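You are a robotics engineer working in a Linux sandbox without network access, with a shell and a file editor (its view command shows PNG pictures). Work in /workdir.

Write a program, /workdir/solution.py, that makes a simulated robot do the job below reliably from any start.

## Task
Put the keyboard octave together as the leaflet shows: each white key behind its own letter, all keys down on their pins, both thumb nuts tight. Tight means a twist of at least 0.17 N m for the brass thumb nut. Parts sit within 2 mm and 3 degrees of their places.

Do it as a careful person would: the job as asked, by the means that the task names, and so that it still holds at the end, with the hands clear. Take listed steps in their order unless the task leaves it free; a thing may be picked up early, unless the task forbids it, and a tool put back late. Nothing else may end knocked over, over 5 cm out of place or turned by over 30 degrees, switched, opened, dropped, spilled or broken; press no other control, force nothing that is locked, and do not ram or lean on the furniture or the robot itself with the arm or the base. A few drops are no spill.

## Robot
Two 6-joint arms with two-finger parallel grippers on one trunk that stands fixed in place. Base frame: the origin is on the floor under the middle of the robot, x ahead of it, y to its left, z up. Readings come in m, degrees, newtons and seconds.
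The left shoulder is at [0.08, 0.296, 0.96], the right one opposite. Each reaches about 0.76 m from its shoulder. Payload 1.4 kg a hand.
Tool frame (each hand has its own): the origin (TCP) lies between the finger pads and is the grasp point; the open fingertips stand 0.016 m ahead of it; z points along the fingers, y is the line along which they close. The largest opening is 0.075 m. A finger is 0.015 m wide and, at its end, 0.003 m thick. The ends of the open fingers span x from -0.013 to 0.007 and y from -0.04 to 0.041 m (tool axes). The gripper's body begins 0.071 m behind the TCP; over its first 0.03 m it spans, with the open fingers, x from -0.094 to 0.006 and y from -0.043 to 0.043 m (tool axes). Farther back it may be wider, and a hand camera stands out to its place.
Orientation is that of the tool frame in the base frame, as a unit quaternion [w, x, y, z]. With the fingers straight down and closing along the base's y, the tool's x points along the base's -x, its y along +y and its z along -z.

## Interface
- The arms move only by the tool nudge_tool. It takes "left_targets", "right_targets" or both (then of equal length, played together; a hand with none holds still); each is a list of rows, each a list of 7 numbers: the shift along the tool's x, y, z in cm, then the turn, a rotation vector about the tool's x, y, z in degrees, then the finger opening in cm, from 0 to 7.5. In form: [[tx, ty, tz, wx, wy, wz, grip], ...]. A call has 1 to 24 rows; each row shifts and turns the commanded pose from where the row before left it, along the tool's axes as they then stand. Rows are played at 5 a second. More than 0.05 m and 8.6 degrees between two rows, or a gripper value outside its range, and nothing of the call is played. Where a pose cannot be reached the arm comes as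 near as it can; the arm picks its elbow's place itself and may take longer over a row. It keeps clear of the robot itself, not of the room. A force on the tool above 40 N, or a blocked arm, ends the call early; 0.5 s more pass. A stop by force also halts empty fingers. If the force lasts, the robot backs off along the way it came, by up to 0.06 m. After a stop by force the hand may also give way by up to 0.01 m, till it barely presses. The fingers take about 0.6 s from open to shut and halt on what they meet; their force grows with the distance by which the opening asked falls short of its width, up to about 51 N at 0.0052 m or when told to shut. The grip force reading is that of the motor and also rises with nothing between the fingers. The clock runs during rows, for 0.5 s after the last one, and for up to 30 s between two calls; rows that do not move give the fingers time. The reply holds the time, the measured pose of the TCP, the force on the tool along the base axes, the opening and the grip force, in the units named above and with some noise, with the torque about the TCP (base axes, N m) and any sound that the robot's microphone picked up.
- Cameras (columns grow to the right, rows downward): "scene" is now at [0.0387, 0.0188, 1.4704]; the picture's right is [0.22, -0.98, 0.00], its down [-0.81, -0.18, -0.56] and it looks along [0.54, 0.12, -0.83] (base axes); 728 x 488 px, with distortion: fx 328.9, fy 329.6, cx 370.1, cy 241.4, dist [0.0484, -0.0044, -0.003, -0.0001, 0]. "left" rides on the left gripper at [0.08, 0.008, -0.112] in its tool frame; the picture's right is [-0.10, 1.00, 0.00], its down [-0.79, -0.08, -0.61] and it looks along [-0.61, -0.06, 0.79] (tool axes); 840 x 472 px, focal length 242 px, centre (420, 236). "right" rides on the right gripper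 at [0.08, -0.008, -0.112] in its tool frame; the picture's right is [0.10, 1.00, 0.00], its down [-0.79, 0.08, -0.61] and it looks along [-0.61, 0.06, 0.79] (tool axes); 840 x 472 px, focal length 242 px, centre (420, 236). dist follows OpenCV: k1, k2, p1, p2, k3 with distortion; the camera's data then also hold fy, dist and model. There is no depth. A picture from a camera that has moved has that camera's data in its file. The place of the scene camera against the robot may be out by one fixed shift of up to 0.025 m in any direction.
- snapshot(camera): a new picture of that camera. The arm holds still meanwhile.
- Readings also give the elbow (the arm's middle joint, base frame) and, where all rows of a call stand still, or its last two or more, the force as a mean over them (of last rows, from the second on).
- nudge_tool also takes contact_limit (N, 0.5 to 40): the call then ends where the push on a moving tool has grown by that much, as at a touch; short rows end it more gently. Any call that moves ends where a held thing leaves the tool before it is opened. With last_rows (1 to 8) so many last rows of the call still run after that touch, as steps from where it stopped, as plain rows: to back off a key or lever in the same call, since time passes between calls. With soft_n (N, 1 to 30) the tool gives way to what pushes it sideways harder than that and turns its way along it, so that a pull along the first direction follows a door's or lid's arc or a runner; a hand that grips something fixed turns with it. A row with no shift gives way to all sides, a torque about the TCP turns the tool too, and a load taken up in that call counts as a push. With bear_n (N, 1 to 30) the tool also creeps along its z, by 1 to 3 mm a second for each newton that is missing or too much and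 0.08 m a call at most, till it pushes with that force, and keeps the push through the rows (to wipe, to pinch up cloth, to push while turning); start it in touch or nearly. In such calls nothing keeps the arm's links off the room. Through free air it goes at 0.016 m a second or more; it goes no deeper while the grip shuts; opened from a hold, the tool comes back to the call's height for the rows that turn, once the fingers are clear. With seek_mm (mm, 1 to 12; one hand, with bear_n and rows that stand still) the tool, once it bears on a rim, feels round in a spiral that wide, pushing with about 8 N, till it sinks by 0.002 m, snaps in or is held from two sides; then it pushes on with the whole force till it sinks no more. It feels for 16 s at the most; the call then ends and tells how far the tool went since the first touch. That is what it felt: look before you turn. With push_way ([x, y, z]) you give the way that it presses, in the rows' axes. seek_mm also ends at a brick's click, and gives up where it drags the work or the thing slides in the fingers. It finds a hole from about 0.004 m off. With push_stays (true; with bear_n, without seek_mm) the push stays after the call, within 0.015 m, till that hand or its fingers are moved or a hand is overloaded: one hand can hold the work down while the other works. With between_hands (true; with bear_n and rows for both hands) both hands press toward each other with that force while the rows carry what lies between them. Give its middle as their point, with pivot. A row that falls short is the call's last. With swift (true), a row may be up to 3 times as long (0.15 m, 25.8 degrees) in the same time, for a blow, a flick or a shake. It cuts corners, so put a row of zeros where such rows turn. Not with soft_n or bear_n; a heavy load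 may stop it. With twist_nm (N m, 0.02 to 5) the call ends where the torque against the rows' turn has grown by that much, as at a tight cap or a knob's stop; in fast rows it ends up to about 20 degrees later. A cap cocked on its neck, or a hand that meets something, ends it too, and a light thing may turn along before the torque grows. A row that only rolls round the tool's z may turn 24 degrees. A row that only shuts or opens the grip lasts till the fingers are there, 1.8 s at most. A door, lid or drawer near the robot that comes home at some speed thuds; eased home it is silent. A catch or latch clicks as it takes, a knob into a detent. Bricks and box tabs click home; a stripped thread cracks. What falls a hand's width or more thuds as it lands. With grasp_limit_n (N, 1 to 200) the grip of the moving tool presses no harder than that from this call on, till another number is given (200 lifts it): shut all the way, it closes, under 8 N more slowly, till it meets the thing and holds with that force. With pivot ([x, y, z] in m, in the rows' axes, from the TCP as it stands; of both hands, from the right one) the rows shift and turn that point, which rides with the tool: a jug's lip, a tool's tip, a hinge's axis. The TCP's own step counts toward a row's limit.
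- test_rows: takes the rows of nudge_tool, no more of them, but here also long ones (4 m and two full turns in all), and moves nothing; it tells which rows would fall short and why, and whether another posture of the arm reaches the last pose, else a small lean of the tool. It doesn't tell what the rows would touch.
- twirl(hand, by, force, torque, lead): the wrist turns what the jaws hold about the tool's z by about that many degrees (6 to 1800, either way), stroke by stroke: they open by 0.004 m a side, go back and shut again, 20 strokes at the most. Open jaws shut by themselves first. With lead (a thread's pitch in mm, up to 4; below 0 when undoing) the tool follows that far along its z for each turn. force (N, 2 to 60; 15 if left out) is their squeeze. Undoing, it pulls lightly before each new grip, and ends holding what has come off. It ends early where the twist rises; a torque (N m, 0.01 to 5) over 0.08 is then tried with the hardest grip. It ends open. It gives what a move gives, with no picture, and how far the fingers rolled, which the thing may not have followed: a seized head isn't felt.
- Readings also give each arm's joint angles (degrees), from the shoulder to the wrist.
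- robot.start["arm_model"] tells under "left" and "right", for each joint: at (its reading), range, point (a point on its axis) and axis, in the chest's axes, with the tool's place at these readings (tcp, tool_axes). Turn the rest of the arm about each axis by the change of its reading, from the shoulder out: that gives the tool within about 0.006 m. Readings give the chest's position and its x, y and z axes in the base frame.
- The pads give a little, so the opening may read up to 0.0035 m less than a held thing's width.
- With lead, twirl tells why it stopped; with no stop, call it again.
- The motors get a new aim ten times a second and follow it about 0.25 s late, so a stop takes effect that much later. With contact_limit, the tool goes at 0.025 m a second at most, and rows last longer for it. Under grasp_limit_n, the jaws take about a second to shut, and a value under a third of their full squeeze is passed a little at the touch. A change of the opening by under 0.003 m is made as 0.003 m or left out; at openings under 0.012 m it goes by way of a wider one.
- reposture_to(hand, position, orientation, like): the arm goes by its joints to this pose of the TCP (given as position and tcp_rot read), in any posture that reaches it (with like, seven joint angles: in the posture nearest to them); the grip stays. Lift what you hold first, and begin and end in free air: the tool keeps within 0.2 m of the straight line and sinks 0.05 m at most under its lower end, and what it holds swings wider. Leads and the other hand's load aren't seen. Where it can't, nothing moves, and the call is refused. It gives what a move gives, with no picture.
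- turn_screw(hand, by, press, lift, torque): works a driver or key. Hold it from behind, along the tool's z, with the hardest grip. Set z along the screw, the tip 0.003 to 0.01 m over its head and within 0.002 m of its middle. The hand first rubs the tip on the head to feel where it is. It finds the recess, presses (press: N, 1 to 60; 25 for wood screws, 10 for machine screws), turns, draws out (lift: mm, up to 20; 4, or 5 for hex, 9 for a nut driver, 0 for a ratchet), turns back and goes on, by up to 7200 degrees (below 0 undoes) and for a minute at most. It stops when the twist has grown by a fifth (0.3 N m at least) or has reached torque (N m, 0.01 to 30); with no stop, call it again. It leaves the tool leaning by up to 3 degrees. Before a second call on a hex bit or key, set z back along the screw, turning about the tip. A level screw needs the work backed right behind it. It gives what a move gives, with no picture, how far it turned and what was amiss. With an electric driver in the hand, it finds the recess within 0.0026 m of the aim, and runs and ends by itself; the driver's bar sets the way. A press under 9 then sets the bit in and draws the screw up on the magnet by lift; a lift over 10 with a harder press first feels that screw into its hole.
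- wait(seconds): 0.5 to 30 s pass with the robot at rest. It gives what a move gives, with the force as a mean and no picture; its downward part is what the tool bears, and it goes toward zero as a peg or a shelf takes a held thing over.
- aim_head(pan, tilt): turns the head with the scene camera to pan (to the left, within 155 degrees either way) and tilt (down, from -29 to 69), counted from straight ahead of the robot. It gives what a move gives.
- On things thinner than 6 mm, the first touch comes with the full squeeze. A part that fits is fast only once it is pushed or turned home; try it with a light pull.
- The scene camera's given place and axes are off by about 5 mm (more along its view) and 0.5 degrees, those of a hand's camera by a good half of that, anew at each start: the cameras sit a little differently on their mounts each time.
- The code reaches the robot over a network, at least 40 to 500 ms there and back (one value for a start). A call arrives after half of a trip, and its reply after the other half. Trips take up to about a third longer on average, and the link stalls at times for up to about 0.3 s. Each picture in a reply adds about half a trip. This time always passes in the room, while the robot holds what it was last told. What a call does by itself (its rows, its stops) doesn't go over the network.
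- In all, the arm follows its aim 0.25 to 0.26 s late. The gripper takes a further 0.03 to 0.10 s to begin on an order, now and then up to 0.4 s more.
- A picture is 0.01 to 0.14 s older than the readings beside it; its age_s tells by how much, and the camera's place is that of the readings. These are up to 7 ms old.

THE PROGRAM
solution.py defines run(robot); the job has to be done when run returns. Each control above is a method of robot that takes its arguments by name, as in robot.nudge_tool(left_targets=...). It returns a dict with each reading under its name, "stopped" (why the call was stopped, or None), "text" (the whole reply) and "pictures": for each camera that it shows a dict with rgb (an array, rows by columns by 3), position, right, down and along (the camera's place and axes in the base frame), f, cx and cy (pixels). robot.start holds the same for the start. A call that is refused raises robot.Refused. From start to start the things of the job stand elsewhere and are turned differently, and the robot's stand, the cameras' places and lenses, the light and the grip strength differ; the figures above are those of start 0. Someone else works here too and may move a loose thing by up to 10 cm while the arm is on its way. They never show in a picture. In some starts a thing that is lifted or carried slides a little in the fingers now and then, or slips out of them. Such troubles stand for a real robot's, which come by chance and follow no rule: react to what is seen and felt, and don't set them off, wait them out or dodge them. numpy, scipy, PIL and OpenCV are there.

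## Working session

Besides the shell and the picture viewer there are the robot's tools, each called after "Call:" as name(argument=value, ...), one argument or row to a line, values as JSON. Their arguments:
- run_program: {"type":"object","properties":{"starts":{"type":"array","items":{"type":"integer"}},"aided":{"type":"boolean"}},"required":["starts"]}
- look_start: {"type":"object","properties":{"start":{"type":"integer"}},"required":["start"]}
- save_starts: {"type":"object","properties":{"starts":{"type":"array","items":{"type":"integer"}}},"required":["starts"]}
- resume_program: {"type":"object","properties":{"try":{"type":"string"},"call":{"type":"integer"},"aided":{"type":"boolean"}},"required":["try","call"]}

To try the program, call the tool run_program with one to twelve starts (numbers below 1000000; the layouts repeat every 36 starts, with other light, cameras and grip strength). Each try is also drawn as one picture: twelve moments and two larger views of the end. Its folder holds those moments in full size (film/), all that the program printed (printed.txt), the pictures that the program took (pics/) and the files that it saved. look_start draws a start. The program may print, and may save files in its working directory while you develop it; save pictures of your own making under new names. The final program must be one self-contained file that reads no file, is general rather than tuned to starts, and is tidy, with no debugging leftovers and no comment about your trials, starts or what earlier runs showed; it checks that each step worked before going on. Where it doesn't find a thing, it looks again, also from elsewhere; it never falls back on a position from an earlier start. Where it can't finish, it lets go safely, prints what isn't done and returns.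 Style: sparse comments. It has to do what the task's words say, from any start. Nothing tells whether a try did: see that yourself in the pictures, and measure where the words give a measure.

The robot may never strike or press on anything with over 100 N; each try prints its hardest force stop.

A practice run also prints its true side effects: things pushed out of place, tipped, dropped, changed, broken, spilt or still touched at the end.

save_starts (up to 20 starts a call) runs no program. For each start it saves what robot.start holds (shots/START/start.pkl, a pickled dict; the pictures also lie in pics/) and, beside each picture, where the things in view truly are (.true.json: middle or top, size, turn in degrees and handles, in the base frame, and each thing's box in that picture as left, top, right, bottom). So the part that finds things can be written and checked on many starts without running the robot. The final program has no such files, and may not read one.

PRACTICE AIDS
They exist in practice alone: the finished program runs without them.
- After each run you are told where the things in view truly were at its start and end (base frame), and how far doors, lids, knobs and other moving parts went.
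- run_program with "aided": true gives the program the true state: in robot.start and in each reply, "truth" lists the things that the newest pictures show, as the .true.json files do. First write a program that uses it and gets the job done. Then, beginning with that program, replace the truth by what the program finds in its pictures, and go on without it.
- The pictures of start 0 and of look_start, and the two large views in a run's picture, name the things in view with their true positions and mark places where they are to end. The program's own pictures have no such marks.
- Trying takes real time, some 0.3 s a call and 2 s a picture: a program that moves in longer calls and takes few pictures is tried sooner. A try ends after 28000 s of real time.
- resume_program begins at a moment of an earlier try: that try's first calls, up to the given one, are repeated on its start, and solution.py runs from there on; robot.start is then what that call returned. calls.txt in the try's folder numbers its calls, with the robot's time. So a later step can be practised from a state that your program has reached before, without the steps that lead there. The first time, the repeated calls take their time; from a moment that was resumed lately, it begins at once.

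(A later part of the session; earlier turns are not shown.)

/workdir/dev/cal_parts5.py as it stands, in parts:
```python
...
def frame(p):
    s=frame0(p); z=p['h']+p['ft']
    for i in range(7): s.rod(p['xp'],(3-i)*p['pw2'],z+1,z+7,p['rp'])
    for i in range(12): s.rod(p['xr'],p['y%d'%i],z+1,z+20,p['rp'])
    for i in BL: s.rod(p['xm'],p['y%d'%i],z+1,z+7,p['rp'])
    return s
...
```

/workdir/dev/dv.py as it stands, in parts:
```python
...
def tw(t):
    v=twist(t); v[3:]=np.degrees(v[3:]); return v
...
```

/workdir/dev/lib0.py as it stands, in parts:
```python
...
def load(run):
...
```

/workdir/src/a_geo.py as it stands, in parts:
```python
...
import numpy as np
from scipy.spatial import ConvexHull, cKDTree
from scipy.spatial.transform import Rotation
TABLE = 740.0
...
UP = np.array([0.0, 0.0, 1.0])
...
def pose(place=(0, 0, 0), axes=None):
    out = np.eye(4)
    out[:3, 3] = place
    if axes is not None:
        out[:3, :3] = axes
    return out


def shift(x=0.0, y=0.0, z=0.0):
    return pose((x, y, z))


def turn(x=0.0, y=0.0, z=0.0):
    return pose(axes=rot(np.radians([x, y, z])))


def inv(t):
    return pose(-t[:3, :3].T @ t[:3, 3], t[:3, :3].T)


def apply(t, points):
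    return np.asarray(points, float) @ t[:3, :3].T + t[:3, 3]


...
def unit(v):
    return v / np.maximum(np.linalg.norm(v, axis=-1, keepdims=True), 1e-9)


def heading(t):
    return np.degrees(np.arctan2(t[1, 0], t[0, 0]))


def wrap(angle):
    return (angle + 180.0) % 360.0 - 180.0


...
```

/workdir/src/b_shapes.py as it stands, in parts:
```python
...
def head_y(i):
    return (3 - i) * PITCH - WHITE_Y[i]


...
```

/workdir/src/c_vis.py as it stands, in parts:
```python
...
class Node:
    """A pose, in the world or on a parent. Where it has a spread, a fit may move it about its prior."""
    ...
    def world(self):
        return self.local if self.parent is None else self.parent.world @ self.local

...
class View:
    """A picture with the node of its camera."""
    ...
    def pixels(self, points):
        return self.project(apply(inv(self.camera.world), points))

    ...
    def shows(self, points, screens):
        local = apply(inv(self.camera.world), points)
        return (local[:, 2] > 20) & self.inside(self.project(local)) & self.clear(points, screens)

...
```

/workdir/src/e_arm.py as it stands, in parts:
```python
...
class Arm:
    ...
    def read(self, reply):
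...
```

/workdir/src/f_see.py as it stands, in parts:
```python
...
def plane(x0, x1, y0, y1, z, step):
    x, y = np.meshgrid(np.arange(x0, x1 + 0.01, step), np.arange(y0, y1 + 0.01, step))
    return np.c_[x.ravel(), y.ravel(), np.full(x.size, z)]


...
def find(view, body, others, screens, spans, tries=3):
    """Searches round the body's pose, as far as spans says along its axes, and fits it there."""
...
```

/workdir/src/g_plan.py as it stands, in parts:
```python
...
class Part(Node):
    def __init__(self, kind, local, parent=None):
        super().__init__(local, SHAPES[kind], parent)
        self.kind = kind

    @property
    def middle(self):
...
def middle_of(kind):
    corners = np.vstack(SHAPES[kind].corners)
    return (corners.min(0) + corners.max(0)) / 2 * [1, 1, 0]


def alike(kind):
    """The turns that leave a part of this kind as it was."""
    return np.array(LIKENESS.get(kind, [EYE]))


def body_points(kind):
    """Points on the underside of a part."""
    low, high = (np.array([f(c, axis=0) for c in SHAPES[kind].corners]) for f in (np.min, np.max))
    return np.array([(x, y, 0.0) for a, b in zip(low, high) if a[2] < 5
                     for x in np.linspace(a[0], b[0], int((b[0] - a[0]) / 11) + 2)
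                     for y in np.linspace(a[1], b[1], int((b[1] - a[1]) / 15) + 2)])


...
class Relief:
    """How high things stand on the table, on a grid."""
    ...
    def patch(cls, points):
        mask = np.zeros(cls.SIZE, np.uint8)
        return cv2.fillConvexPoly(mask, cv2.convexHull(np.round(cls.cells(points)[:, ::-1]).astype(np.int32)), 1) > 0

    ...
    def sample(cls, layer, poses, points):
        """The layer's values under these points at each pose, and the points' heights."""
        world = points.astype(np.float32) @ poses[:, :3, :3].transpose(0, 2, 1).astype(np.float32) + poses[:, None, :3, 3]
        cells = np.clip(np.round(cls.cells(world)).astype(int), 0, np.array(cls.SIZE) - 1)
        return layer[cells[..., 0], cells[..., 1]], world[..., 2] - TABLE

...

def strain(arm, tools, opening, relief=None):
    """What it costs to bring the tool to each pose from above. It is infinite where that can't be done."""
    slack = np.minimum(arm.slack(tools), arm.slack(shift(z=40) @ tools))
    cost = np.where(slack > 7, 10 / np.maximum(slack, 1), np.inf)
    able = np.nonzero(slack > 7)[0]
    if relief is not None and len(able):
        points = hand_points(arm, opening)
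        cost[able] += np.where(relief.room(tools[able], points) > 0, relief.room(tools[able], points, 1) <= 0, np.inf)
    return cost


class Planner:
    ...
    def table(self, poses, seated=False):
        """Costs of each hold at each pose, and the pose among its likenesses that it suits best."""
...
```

View /tmp/a.png

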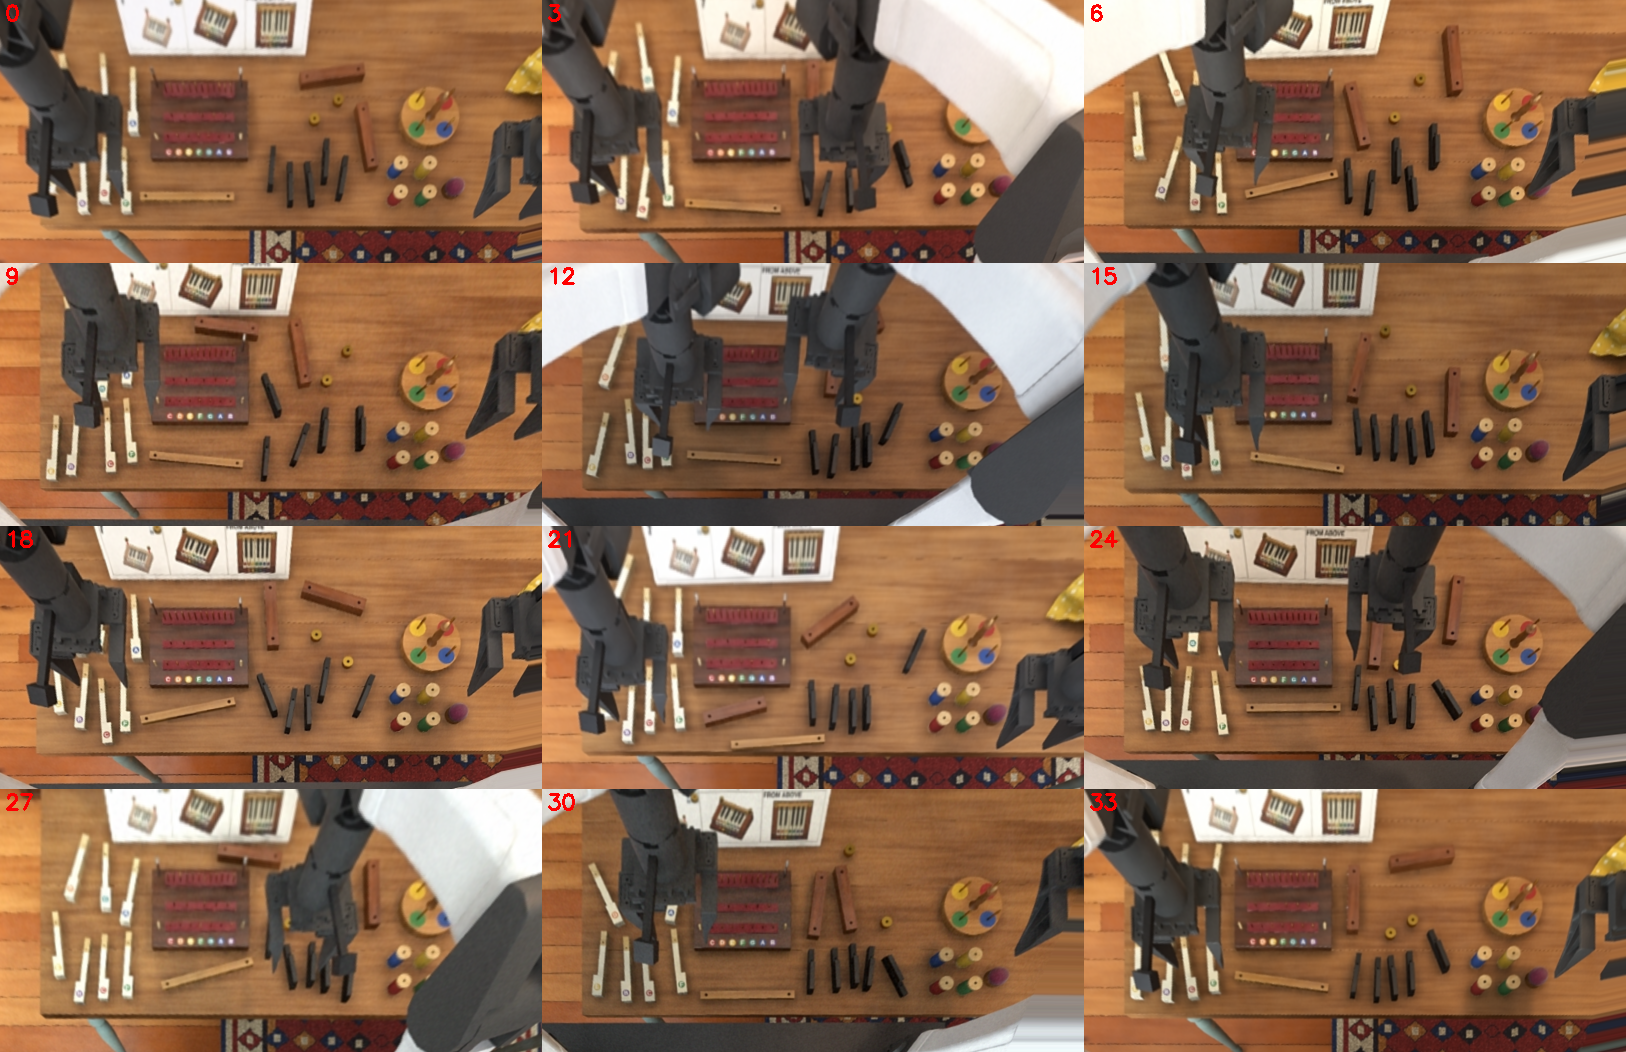

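```bash
cd /workdir && cat > src/h_map.py <<'E'


# ---------------------------------------------------------------- searching the whole table

WHITE = (0.92, -0.35, -0.23)
TINTS = {"black": (-0.29, -0.28, -0.26), "cheek": (0.01, 0.10, 0.03), "rail": (0.32, -0.08, 0.09),
         "nut": (0.17, -0.12, 0.45), "frame": (-0.18, 0.42, -0.34)}
TINT_NOISE = np.array([0.16, 0.04, 0.05])
DOTS = dict(zip(LETTERS, [(0.24, 0.01), (0.12, 0.10), (0.05, 0.17), (-0.12, 0.13), (-0.12, -0.08), (-0.06, -0.19), (0.06, -0.14)]))
ON_TABLE = np.r_[6, 6, 0.01, 1e-4, 1e-4, np.radians(6)]


def stencil(kind):
    """A filter that adds up a thing's own colour and takes off the same colour round it, with its height."""
    solids, height = SHAPES[kind].corners, np.vstack(SHAPES[kind].corners)[:, 2].max() * 0.7
    if kind == "frame":
        solids, height = solids[1:4], FELT
    elif kind == "leaflet":
        solids, height = [plane(0, 24, -212, 212, 0, 4)], 0
    elif kind in LETTERS:
        solids = [np.minimum(corners, (-8, 99, 99)) for corners in solids]
    middle = middle_of(kind) * (kind != "leaflet")
    half = int(np.linalg.norm((np.vstack(solids) - middle)[:, :2], axis=1).max() / Relief.CELL) + 8
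    inside = np.zeros((2 * half + 1,) * 2, np.uint8)
    for corners in solids:
        cells = (corners - middle)[:, 1::-1] / Relief.CELL + half
        cv2.fillConvexPoly(inside, cv2.convexHull(np.round(cells * 16).astype(np.int32)), 1, shift=4)
    gap = cv2.distanceTransform(1 - inside, cv2.DIST_L2, 3)
    outside = (gap > 1.5) & (gap < 5.5)
    if kind == "leaflet":
        outside[half + 12:] = False
    return (inside / inside.sum() - outside / outside.sum()).astype(np.float32), middle, height


class Chart:
    """A picture laid flat on the table."""
    GRID = np.dstack([np.moveaxis(np.indices(Relief.SIZE), 0, -1) * Relief.CELL + Relief.CORNER, np.full(Relief.SIZE, TABLE)])

    def __init__(self, view, screens=()):
        self.view, self.screens = view, list(screens)
        self.tints = view.tints(plane(300, 700, -400, 400, TABLE, 10), screens).astype(np.float32)
        coarse = self.GRID[::3, ::3]
        shown = view.shows(coarse.reshape(-1, 3), screens).reshape(coarse.shape[:2])
        self.shown = np.repeat(np.repeat(shown, 3, 0), 3, 1)

    def flat(self, height=0.0):
        uv = self.view.pixels(self.GRID + height * UP).astype(np.float32)
        return cv2.remap(self.tints, uv, None, cv2.INTER_LINEAR) * self.shown[..., None]

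    def candidates(self, kind, count, allowed):
        """The places where the colours suit a thing of this kind best, as (value, pose)."""
        kernel, middle, height = stencil(kind)
        tints, own = self.flat(height) / TINT_NOISE, TINTS.get(kind, WHITE) / TINT_NOISE
        share = tints @ own / (own @ own)
        aside = np.linalg.norm(tints - share[..., None] * own, axis=2) / (2 + 0.3 * np.linalg.norm(own))
        likeness = (np.clip(share, 0, 1) * np.exp(-0.5 * aside ** 2)).astype(np.float32)
        yaws = {"nut": [0], "frame": range(-48, 49, 3), "leaflet": range(-24, 25, 2)}.get(
            kind, range(0, 360 // len(alike(kind)), 5))
        best, turns, half = np.zeros(Relief.SIZE, np.float32), np.zeros(Relief.SIZE), len(kernel) // 2
        for yaw in yaws:
            turned = cv2.warpAffine(kernel, cv2.getRotationMatrix2D((half, half), yaw, 1), kernel.shape)
            value = cv2.filter2D(likeness, -1, turned) * allowed
            turns[value > best], best = yaw, np.maximum(best, value)
        out = []
        while len(out) < count and best.max() > 0.12:
            cell = np.unravel_index(best.argmax(), best.shape)
            out.append((best[cell], pose(self.GRID[cell]) @ turn(z=turns[cell]) @ shift(*-middle)))
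            near = np.vstack(SHAPES[kind].corners) * [1, 0.3, 1]
            best[widen(Relief.patch(apply(out[-1][1], near)), 12)] = 0
        return out

    def detect(self, kinds, count, allowed, known):
        """Up to count things that have one of these shapes and stand clear of the known ones, the surest first."""
        found, out = [], []
        options = [(value, kind, place) for kind in kinds for value, place in self.candidates(kind, count + 3, allowed)]
        for value, kind, place in sorted(options, key=lambda option: -option[0]):
            part = Part(kind, place)
            part.sigma = ON_TABLE
            if len(kinds) == 1 or not any(overlap(part, other) for other in found):
                find(self.view, part, known, self.screens, [(4, 1), (3, 1), (0, 0), (0, 0), (0, 0), (3, 1.5)], 1)
                part.merit, part.sigma = value * part.score * min(1.0, part.seen / 8), None
                found.append(part)
        for part in sorted(found, key=lambda item: -item.merit):
            if len(out) < count and part.merit > 0.1 and not any(overlap(part, other) for other in out + known):
                out.append(part)
        return out

    def dot(self, key):
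        """The hue of a white key's dot against the key's own white."""
        y = head_y(LETTERS.index(key.kind))
        spots = (plane(-4, 4, -4, 4, 16, 2) + (DOT_X, y, 0), plane(-92, -82, -4, 4, 16, 2) + (0, y, 0))
        dot, white = (cv2.remap(self.tints, self.view.pixels(apply(key.world, s))[None].astype(np.float32), None,
                                cv2.INTER_LINEAR)[0].mean(0) for s in spots)
        return unit((dot - white)[1:])

    def name_keys(self, keys, letters):
        """Gives the white keys those of these letters that suit their dots best."""
        fits = np.array([[self.dot(key) @ unit(np.array(DOTS[k])) for k in letters] for key in keys]).reshape(-1, len(letters))
        out = []
        for i, j in zip(*linear_sum_assignment(-fits)):
            if fits[i, j] > 0.5:
                out.append(Part(letters[j], keys[i].local))
        return out

    def front_edge(self, frame, parts):
        """How far before the frame's middle the table ends."""
        nearest = min(apply(inv(frame.world) @ p.world, np.vstack(p.shape.corners))[:, 0].min() for p in parts + [frame])
        xs = np.arange(nearest + 6, nearest - 90, -1.0)
        points = apply(frame.world, [[(x, y, 0) for y in range(-330, 331, 6)] for x in xs])
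        colours = np.log(np.maximum(self.view.colours(self.view.pixels(points)), 0) + 6)
        steps = np.percentile(np.linalg.norm(colours[6:] - colours[:-6], axis=2), 35, axis=1)
        first = np.argmax(steps > max(0.5 * steps.max(), 0.1))
        return xs[3 + first + steps[first:first + 5].argmax()]

    def clutter(self, explained):
        """Where something else than the bare table shows."""
        tints = cv2.GaussianBlur(self.flat(), (0, 0), 1.5)
        odd = (np.linalg.norm(tints[..., 1:], axis=2) > 0.25) | (tints[..., 0] > 0.45)
        return widen(cv2.morphologyEx((odd & ~explained).astype(np.uint8), cv2.MORPH_OPEN, np.ones((4, 4))), 12)


def footprint(thing, margin=0):
    return widen(Relief.patch(apply(thing.world, np.vstack(thing.shape.corners))), margin)


def overlap(a, b):
    """Whether much of a lies on b's ground."""
    if b.kind == "leaflet" or np.linalg.norm(a.middle - b.middle) > 260:
        return False
    return Relief.sample(footprint(b), a.world[None], body_points(a.kind) * [1, 0.5, 1])[0].mean() > 0.4
E
python3 - <<'E'
import re
p='/workdir/src/a_geo.py'; s=open(p).read()
s=s.replace("from scipy.spatial import ConvexHull","from scipy.optimize import linear_sum_assignment\nfrom scipy.spatial import ConvexHull"); open(p,'w').write(s)
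p='/workdir/src/g_plan.py'; s=open(p).read()
s=s.replace('''def strain(arm,''','''def widen(mask, mm):
    size = 2 * int(mm / Relief.CELL) + 1
    return cv2.dilate(mask.astype(np.uint8), cv2.getStructuringElement(cv2.MORPH_ELLIPSE, (size, size))) > 0


def strain(arm,''').replace("        self.kind = kind\n\n    @property","        self.kind, self.merit = kind, 0.0\n\n    @property"); open(p,'w').write(s)
E
cat > dev/t_map.py <<'E'
exec(open('/workdir/dev/dv.py').read())
LY=pickle.load(open('/workdir/dev/layouts.pkl','rb'))
ims=[]
for s in map(int,sys.argv[1:]):
    t0=time.time()
    st=pickle.load(open('/workdir/shots/%d/start.pkl'%s,'rb')); c,F,tp=LY[s]
    v=View(st['pictures']['scene'],Node(c)); ch=Chart(v); al=np.ones(Relief.SIZE,bool)
    fr=ch.detect(['frame'],1,al,[]); o='%d '%s
    if not fr: print(s,'no frame'); continue
    fr=fr[0]; o+='frame %.2f %s'%(fr.merit,tw(inv(F)@fr.world)[[0,1,5]].round(0))
    lf=ch.candidates('leaflet',1,al); o+=' leaf %.2f %s'%(lf[0][0],tw(inv(F)@lf[0][1])[[0,1,5]].round(0)) if lf else ' noleaf'
    known=[fr]; al=~footprint(fr)&(Chart.GRID[...,0]>F[0,3]-245)
    for kinds,n in (('CDE',7),(['black'],5),(['rail'],1),(['cheek'],2),(['nut'],2)):
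        ps=ch.detect(kinds,n+2,al,known); o+='\n   %s:'%kinds[0]
        for p in ps:
            d=[(np.linalg.norm(p.middle-apply(T,middle_of(LETTERS[k] if k in range(7) else k))),k,T) for k,T in tp if k!='frame' and (k==p.kind or(k in range(7) and p.kind in LETTERS))]
            dd,k,T=min(d,key=lambda x:x[0]) if d else (99,0,0)
            if dd<12:
                known.append(p); o+=' %.2f/%.1f(%.0f,%.0f)'%(p.merit,p.score,dd,wrap((heading(p.world)-heading(T))*len(alike(p.kind)))/len(alike(p.kind)))
                if p.kind in LETTERS: q=ch.dot(p); o+='%s%.0f'%(LETTERS[k],wrap(np.degrees(np.arctan2(q[1],q[0])-np.arctan2(*DOTS[LETTERS[k]][::-1]))))
            else: o+=' X%.2f/%.1f@%d,%d'%(p.merit,p.score,*apply(inv(F),p.middle)[:2])
    print(o,'edge',ch.front_edge(fr,known[1:]),'%.0fs'%(time.time()-t0),flush=True)
E
OMP_NUM_THREADS=1 python3 dev/t_map.py 0 9 18 21 27 30 33
```

```text
0 frame 0.45 [-0.  0.  0.] leaf 0.68 [165. -41.  -0.]
   C: 0.64/0.9(3,-1)A1 0.50/0.7(4,-3)B2 0.47/0.8(1,-0)F18 0.46/0.8(5,4)C-4 X0.30/0.7@160,-174 X0.24/0.5@134,221 X0.17/0.5@-229,168 X0.12/0.4@177,-94 X0.12/0.3@233,-250
   black: 0.52/0.9(1,-1) 0.51/0.9(1,-0) 0.46/0.8(8,-179) 0.46/0.9(0,-0) 0.39/0.7(6,-177) X0.34/0.6@-195,-685 X0.22/0.4@-181,-780
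   rail: 0.56/0.9(0,-0) X0.16/0.7@1,516 X0.12/0.6@-64,540
   cheek: 0.62/1.0(0,0) 0.47/0.9(0,0) X0.21/0.6@365,-368 X0.14/0.4@187,-727
   nut: X0.53/0.8@-117,-523 0.38/1.0(1,0) X0.33/1.0@52,-327 X0.22/0.5@86,-861 edge -239.6208201539069 9s
9 frame 0.54 [-0. -0. -0.] leaf 0.54 [175. -68.  -0.]
   C: 0.70/0.9(0,0)F14 0.65/1.0(0,0)E-4 0.60/0.9(1,-0)C-10 0.55/0.8(1,0)B-4 X0.38/0.8@237,-211 X0.33/0.7@173,-137 X0.32/0.7@174,58 X0.26/0.7@-47,226 X0.24/0.6@325,-232
   black: 0.48/0.9(1,0) 0.45/0.9(0,1) 0.45/1.0(1,-0) 0.45/0.9(1,0) 0.43/0.9(1,0) X0.37/0.8@-100,-667 X0.25/0.5@-81,-645
   rail: 0.61/1.0(0,-0) X0.19/0.7@-238,-776 X0.17/0.6@272,-81
   cheek: 0.56/0.9(0,-0) 0.23/1.0(0,-0) X0.13/0.5@-237,448 X0.13/0.5@165,-229
   nut: 0.34/1.0(1,-2) X0.30/0.8@142,-782 X0.25/0.7@-118,-524 X0.23/1.0@82,-347 edge -239.52368380127237 9s
18 frame 0.59 [-0.  0.  0.] leaf 0.72 [171.   2.   0.]
   C: 0.67/0.9(2,1)A-1 0.67/0.9(1,-1)B-2 0.60/0.9(0,-1)C-8 0.57/0.8(2,-1)F17 0.35/0.6(5,4)E11 X0.31/0.6@247,-208 X0.30/0.7@172,-28 X0.28/0.5@180,-135 X0.24/0.6@174,137
   black: 0.53/0.9(12,0) 0.52/0.9(9,180) 0.49/0.9(9,0) 0.48/0.8(11,-178) 0.48/0.9(10,1) X0.37/0.7@-78,-668 X0.20/0.4@-64,-646
   rail: 0.49/1.0(4,0) X0.12/0.5@267,-71 X0.12/0.5@221,-724
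   cheek: 0.68/1.0(9,0) 0.40/0.8(8,-1) X0.18/0.7@325,-235 X0.18/0.5@192,-736
   nut: 0.70/1.0(10,-8) X0.59/0.9@31,-275 X0.43/0.8@154,-789 X0.29/0.6@-113,-528 edge -242.03537615183075 10s
21 frame 0.48 [-0. -0. -0.] leaf 0.73 [161.  -4.   2.]
   C: 0.68/0.9(0,0)F13 0.63/0.9(2,-1)A-1 0.53/0.9(0,1)C-4 0.51/0.7(0,0)B-5 X0.46/0.9@175,-140 X0.24/0.5@235,-212 X0.22/0.4@183,272 X0.10/0.3@227,213
   black: 0.49/0.9(0,1) 0.48/0.8(11,-180) 0.46/0.8(0,0) 0.44/0.8(0,-0) 0.42/0.8(0,0) X0.31/0.6@-211,-637 X0.21/0.5@-191,-618
   rail: 0.60/0.9(0,0) X0.24/0.9@108,13 X0.16/0.6@-236,164
   cheek: 0.63/1.0(0,0) X0.12/0.5@185,-725 X0.11/0.5@363,-357 X0.11/0.5@113,-279
   nut: 0.26/1.0(0,-10) X0.24/0.5@-116,-521 X0.23/0.9@43,-308 X0.16/0.6@63,-826 edge -240.4074038691804 9s
27 frame 0.48 [-0.  0.  0.] leaf 0.68 [171.  -0.  -0.]
   C: 0.69/1.0(0,1)F7 0.65/0.9(1,-1)G-34 0.61/0.9(0,0)B5 0.60/0.8(1,-0)E7 0.57/0.9(2,-1)A-9 0.57/0.8(3,2)C1 0.46/0.8(0,-0)D1 X0.20/0.5@173,-135 X0.14/0.4@237,-198
   black: 0.34/0.8(2,-0) X0.32/0.7@-227,635 0.25/0.6(4,5) 0.25/0.5(9,-1) X0.25/0.6@-97,-182 X0.23/0.6@31,-165 X0.21/0.5@-206,611
   rail: 0.50/1.0(1,-0) X0.14/0.6@7,531 X0.10/0.4@-43,610
   cheek: 0.46/1.0(1,0) X0.33/0.8@126,-134 X0.20/0.7@367,463 X0.16/0.5@123,-457
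   nut: X0.18/0.6@-116,-524 edge -240.32298288326427 9s
30 frame 0.50 [-0. -0.  0.] leaf 0.45 [161.   8.   0.]
   C: 0.67/0.9(1,0)F23 0.67/1.0(1,0)D-20 0.57/0.8(1,0)E-5 0.57/0.8(1,0)B-9 0.34/0.7(2,1)C-9 X0.29/0.5@166,-110 X0.25/0.5@224,-184 X0.23/0.6@398,-218 X0.20/0.5@524,-242
   black: 0.47/0.9(1,-1) 0.44/0.8(0,1) 0.42/0.9(1,0) 0.40/0.8(0,-0) 0.33/0.7(4,-179) X0.32/0.7@-79,-684 X0.23/0.4@-55,-662
   rail: 0.57/1.0(1,0) X0.16/0.6@255,-184 X0.12/0.5@-2,590
   cheek: 0.41/0.9(1,0) X0.28/0.7@25,-177 X0.18/0.5@-227,459 X0.13/0.3@-246,430
   nut: 0.54/0.9(0,4) X0.37/0.8@145,-252 X0.34/0.7@-116,-524 X0.15/0.4@55,-507 edge -240.97642735425367 9s
33 frame 0.49 [-0.  0.  0.] leaf 0.74 [171.   2.  -0.]
   C: 0.56/0.8(1,-0)C-10 0.50/0.7(1,-0)F20 0.42/0.7(0,1)B-8 X0.35/0.7@168,-135 X0.29/0.8@171,-51 X0.26/0.6@238,-208 X0.26/0.7@169,58 X0.22/0.6@429,-223 0.21/0.4(3,3)E-2
   black: 0.55/0.9(6,179) 0.52/0.9(1,0) 0.45/0.8(1,-0) 0.44/0.9(0,0) 0.40/0.7(3,-177) X0.30/0.6@-124,-680 X0.20/0.4@-107,-658
   rail: 0.49/1.0(0,0) X0.25/0.8@-45,368
   cheek: 0.56/0.9(0,-1) X0.29/0.7@39,-164 X0.21/0.6@366,-383 X0.13/0.4@188,-731
   nut: X0.64/1.0@-21,-304 0.63/1.0(0,4) X0.37/0.6@-118,-523 X0.25/0.7@198,-846 edge -240.18080615732535 9s
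```

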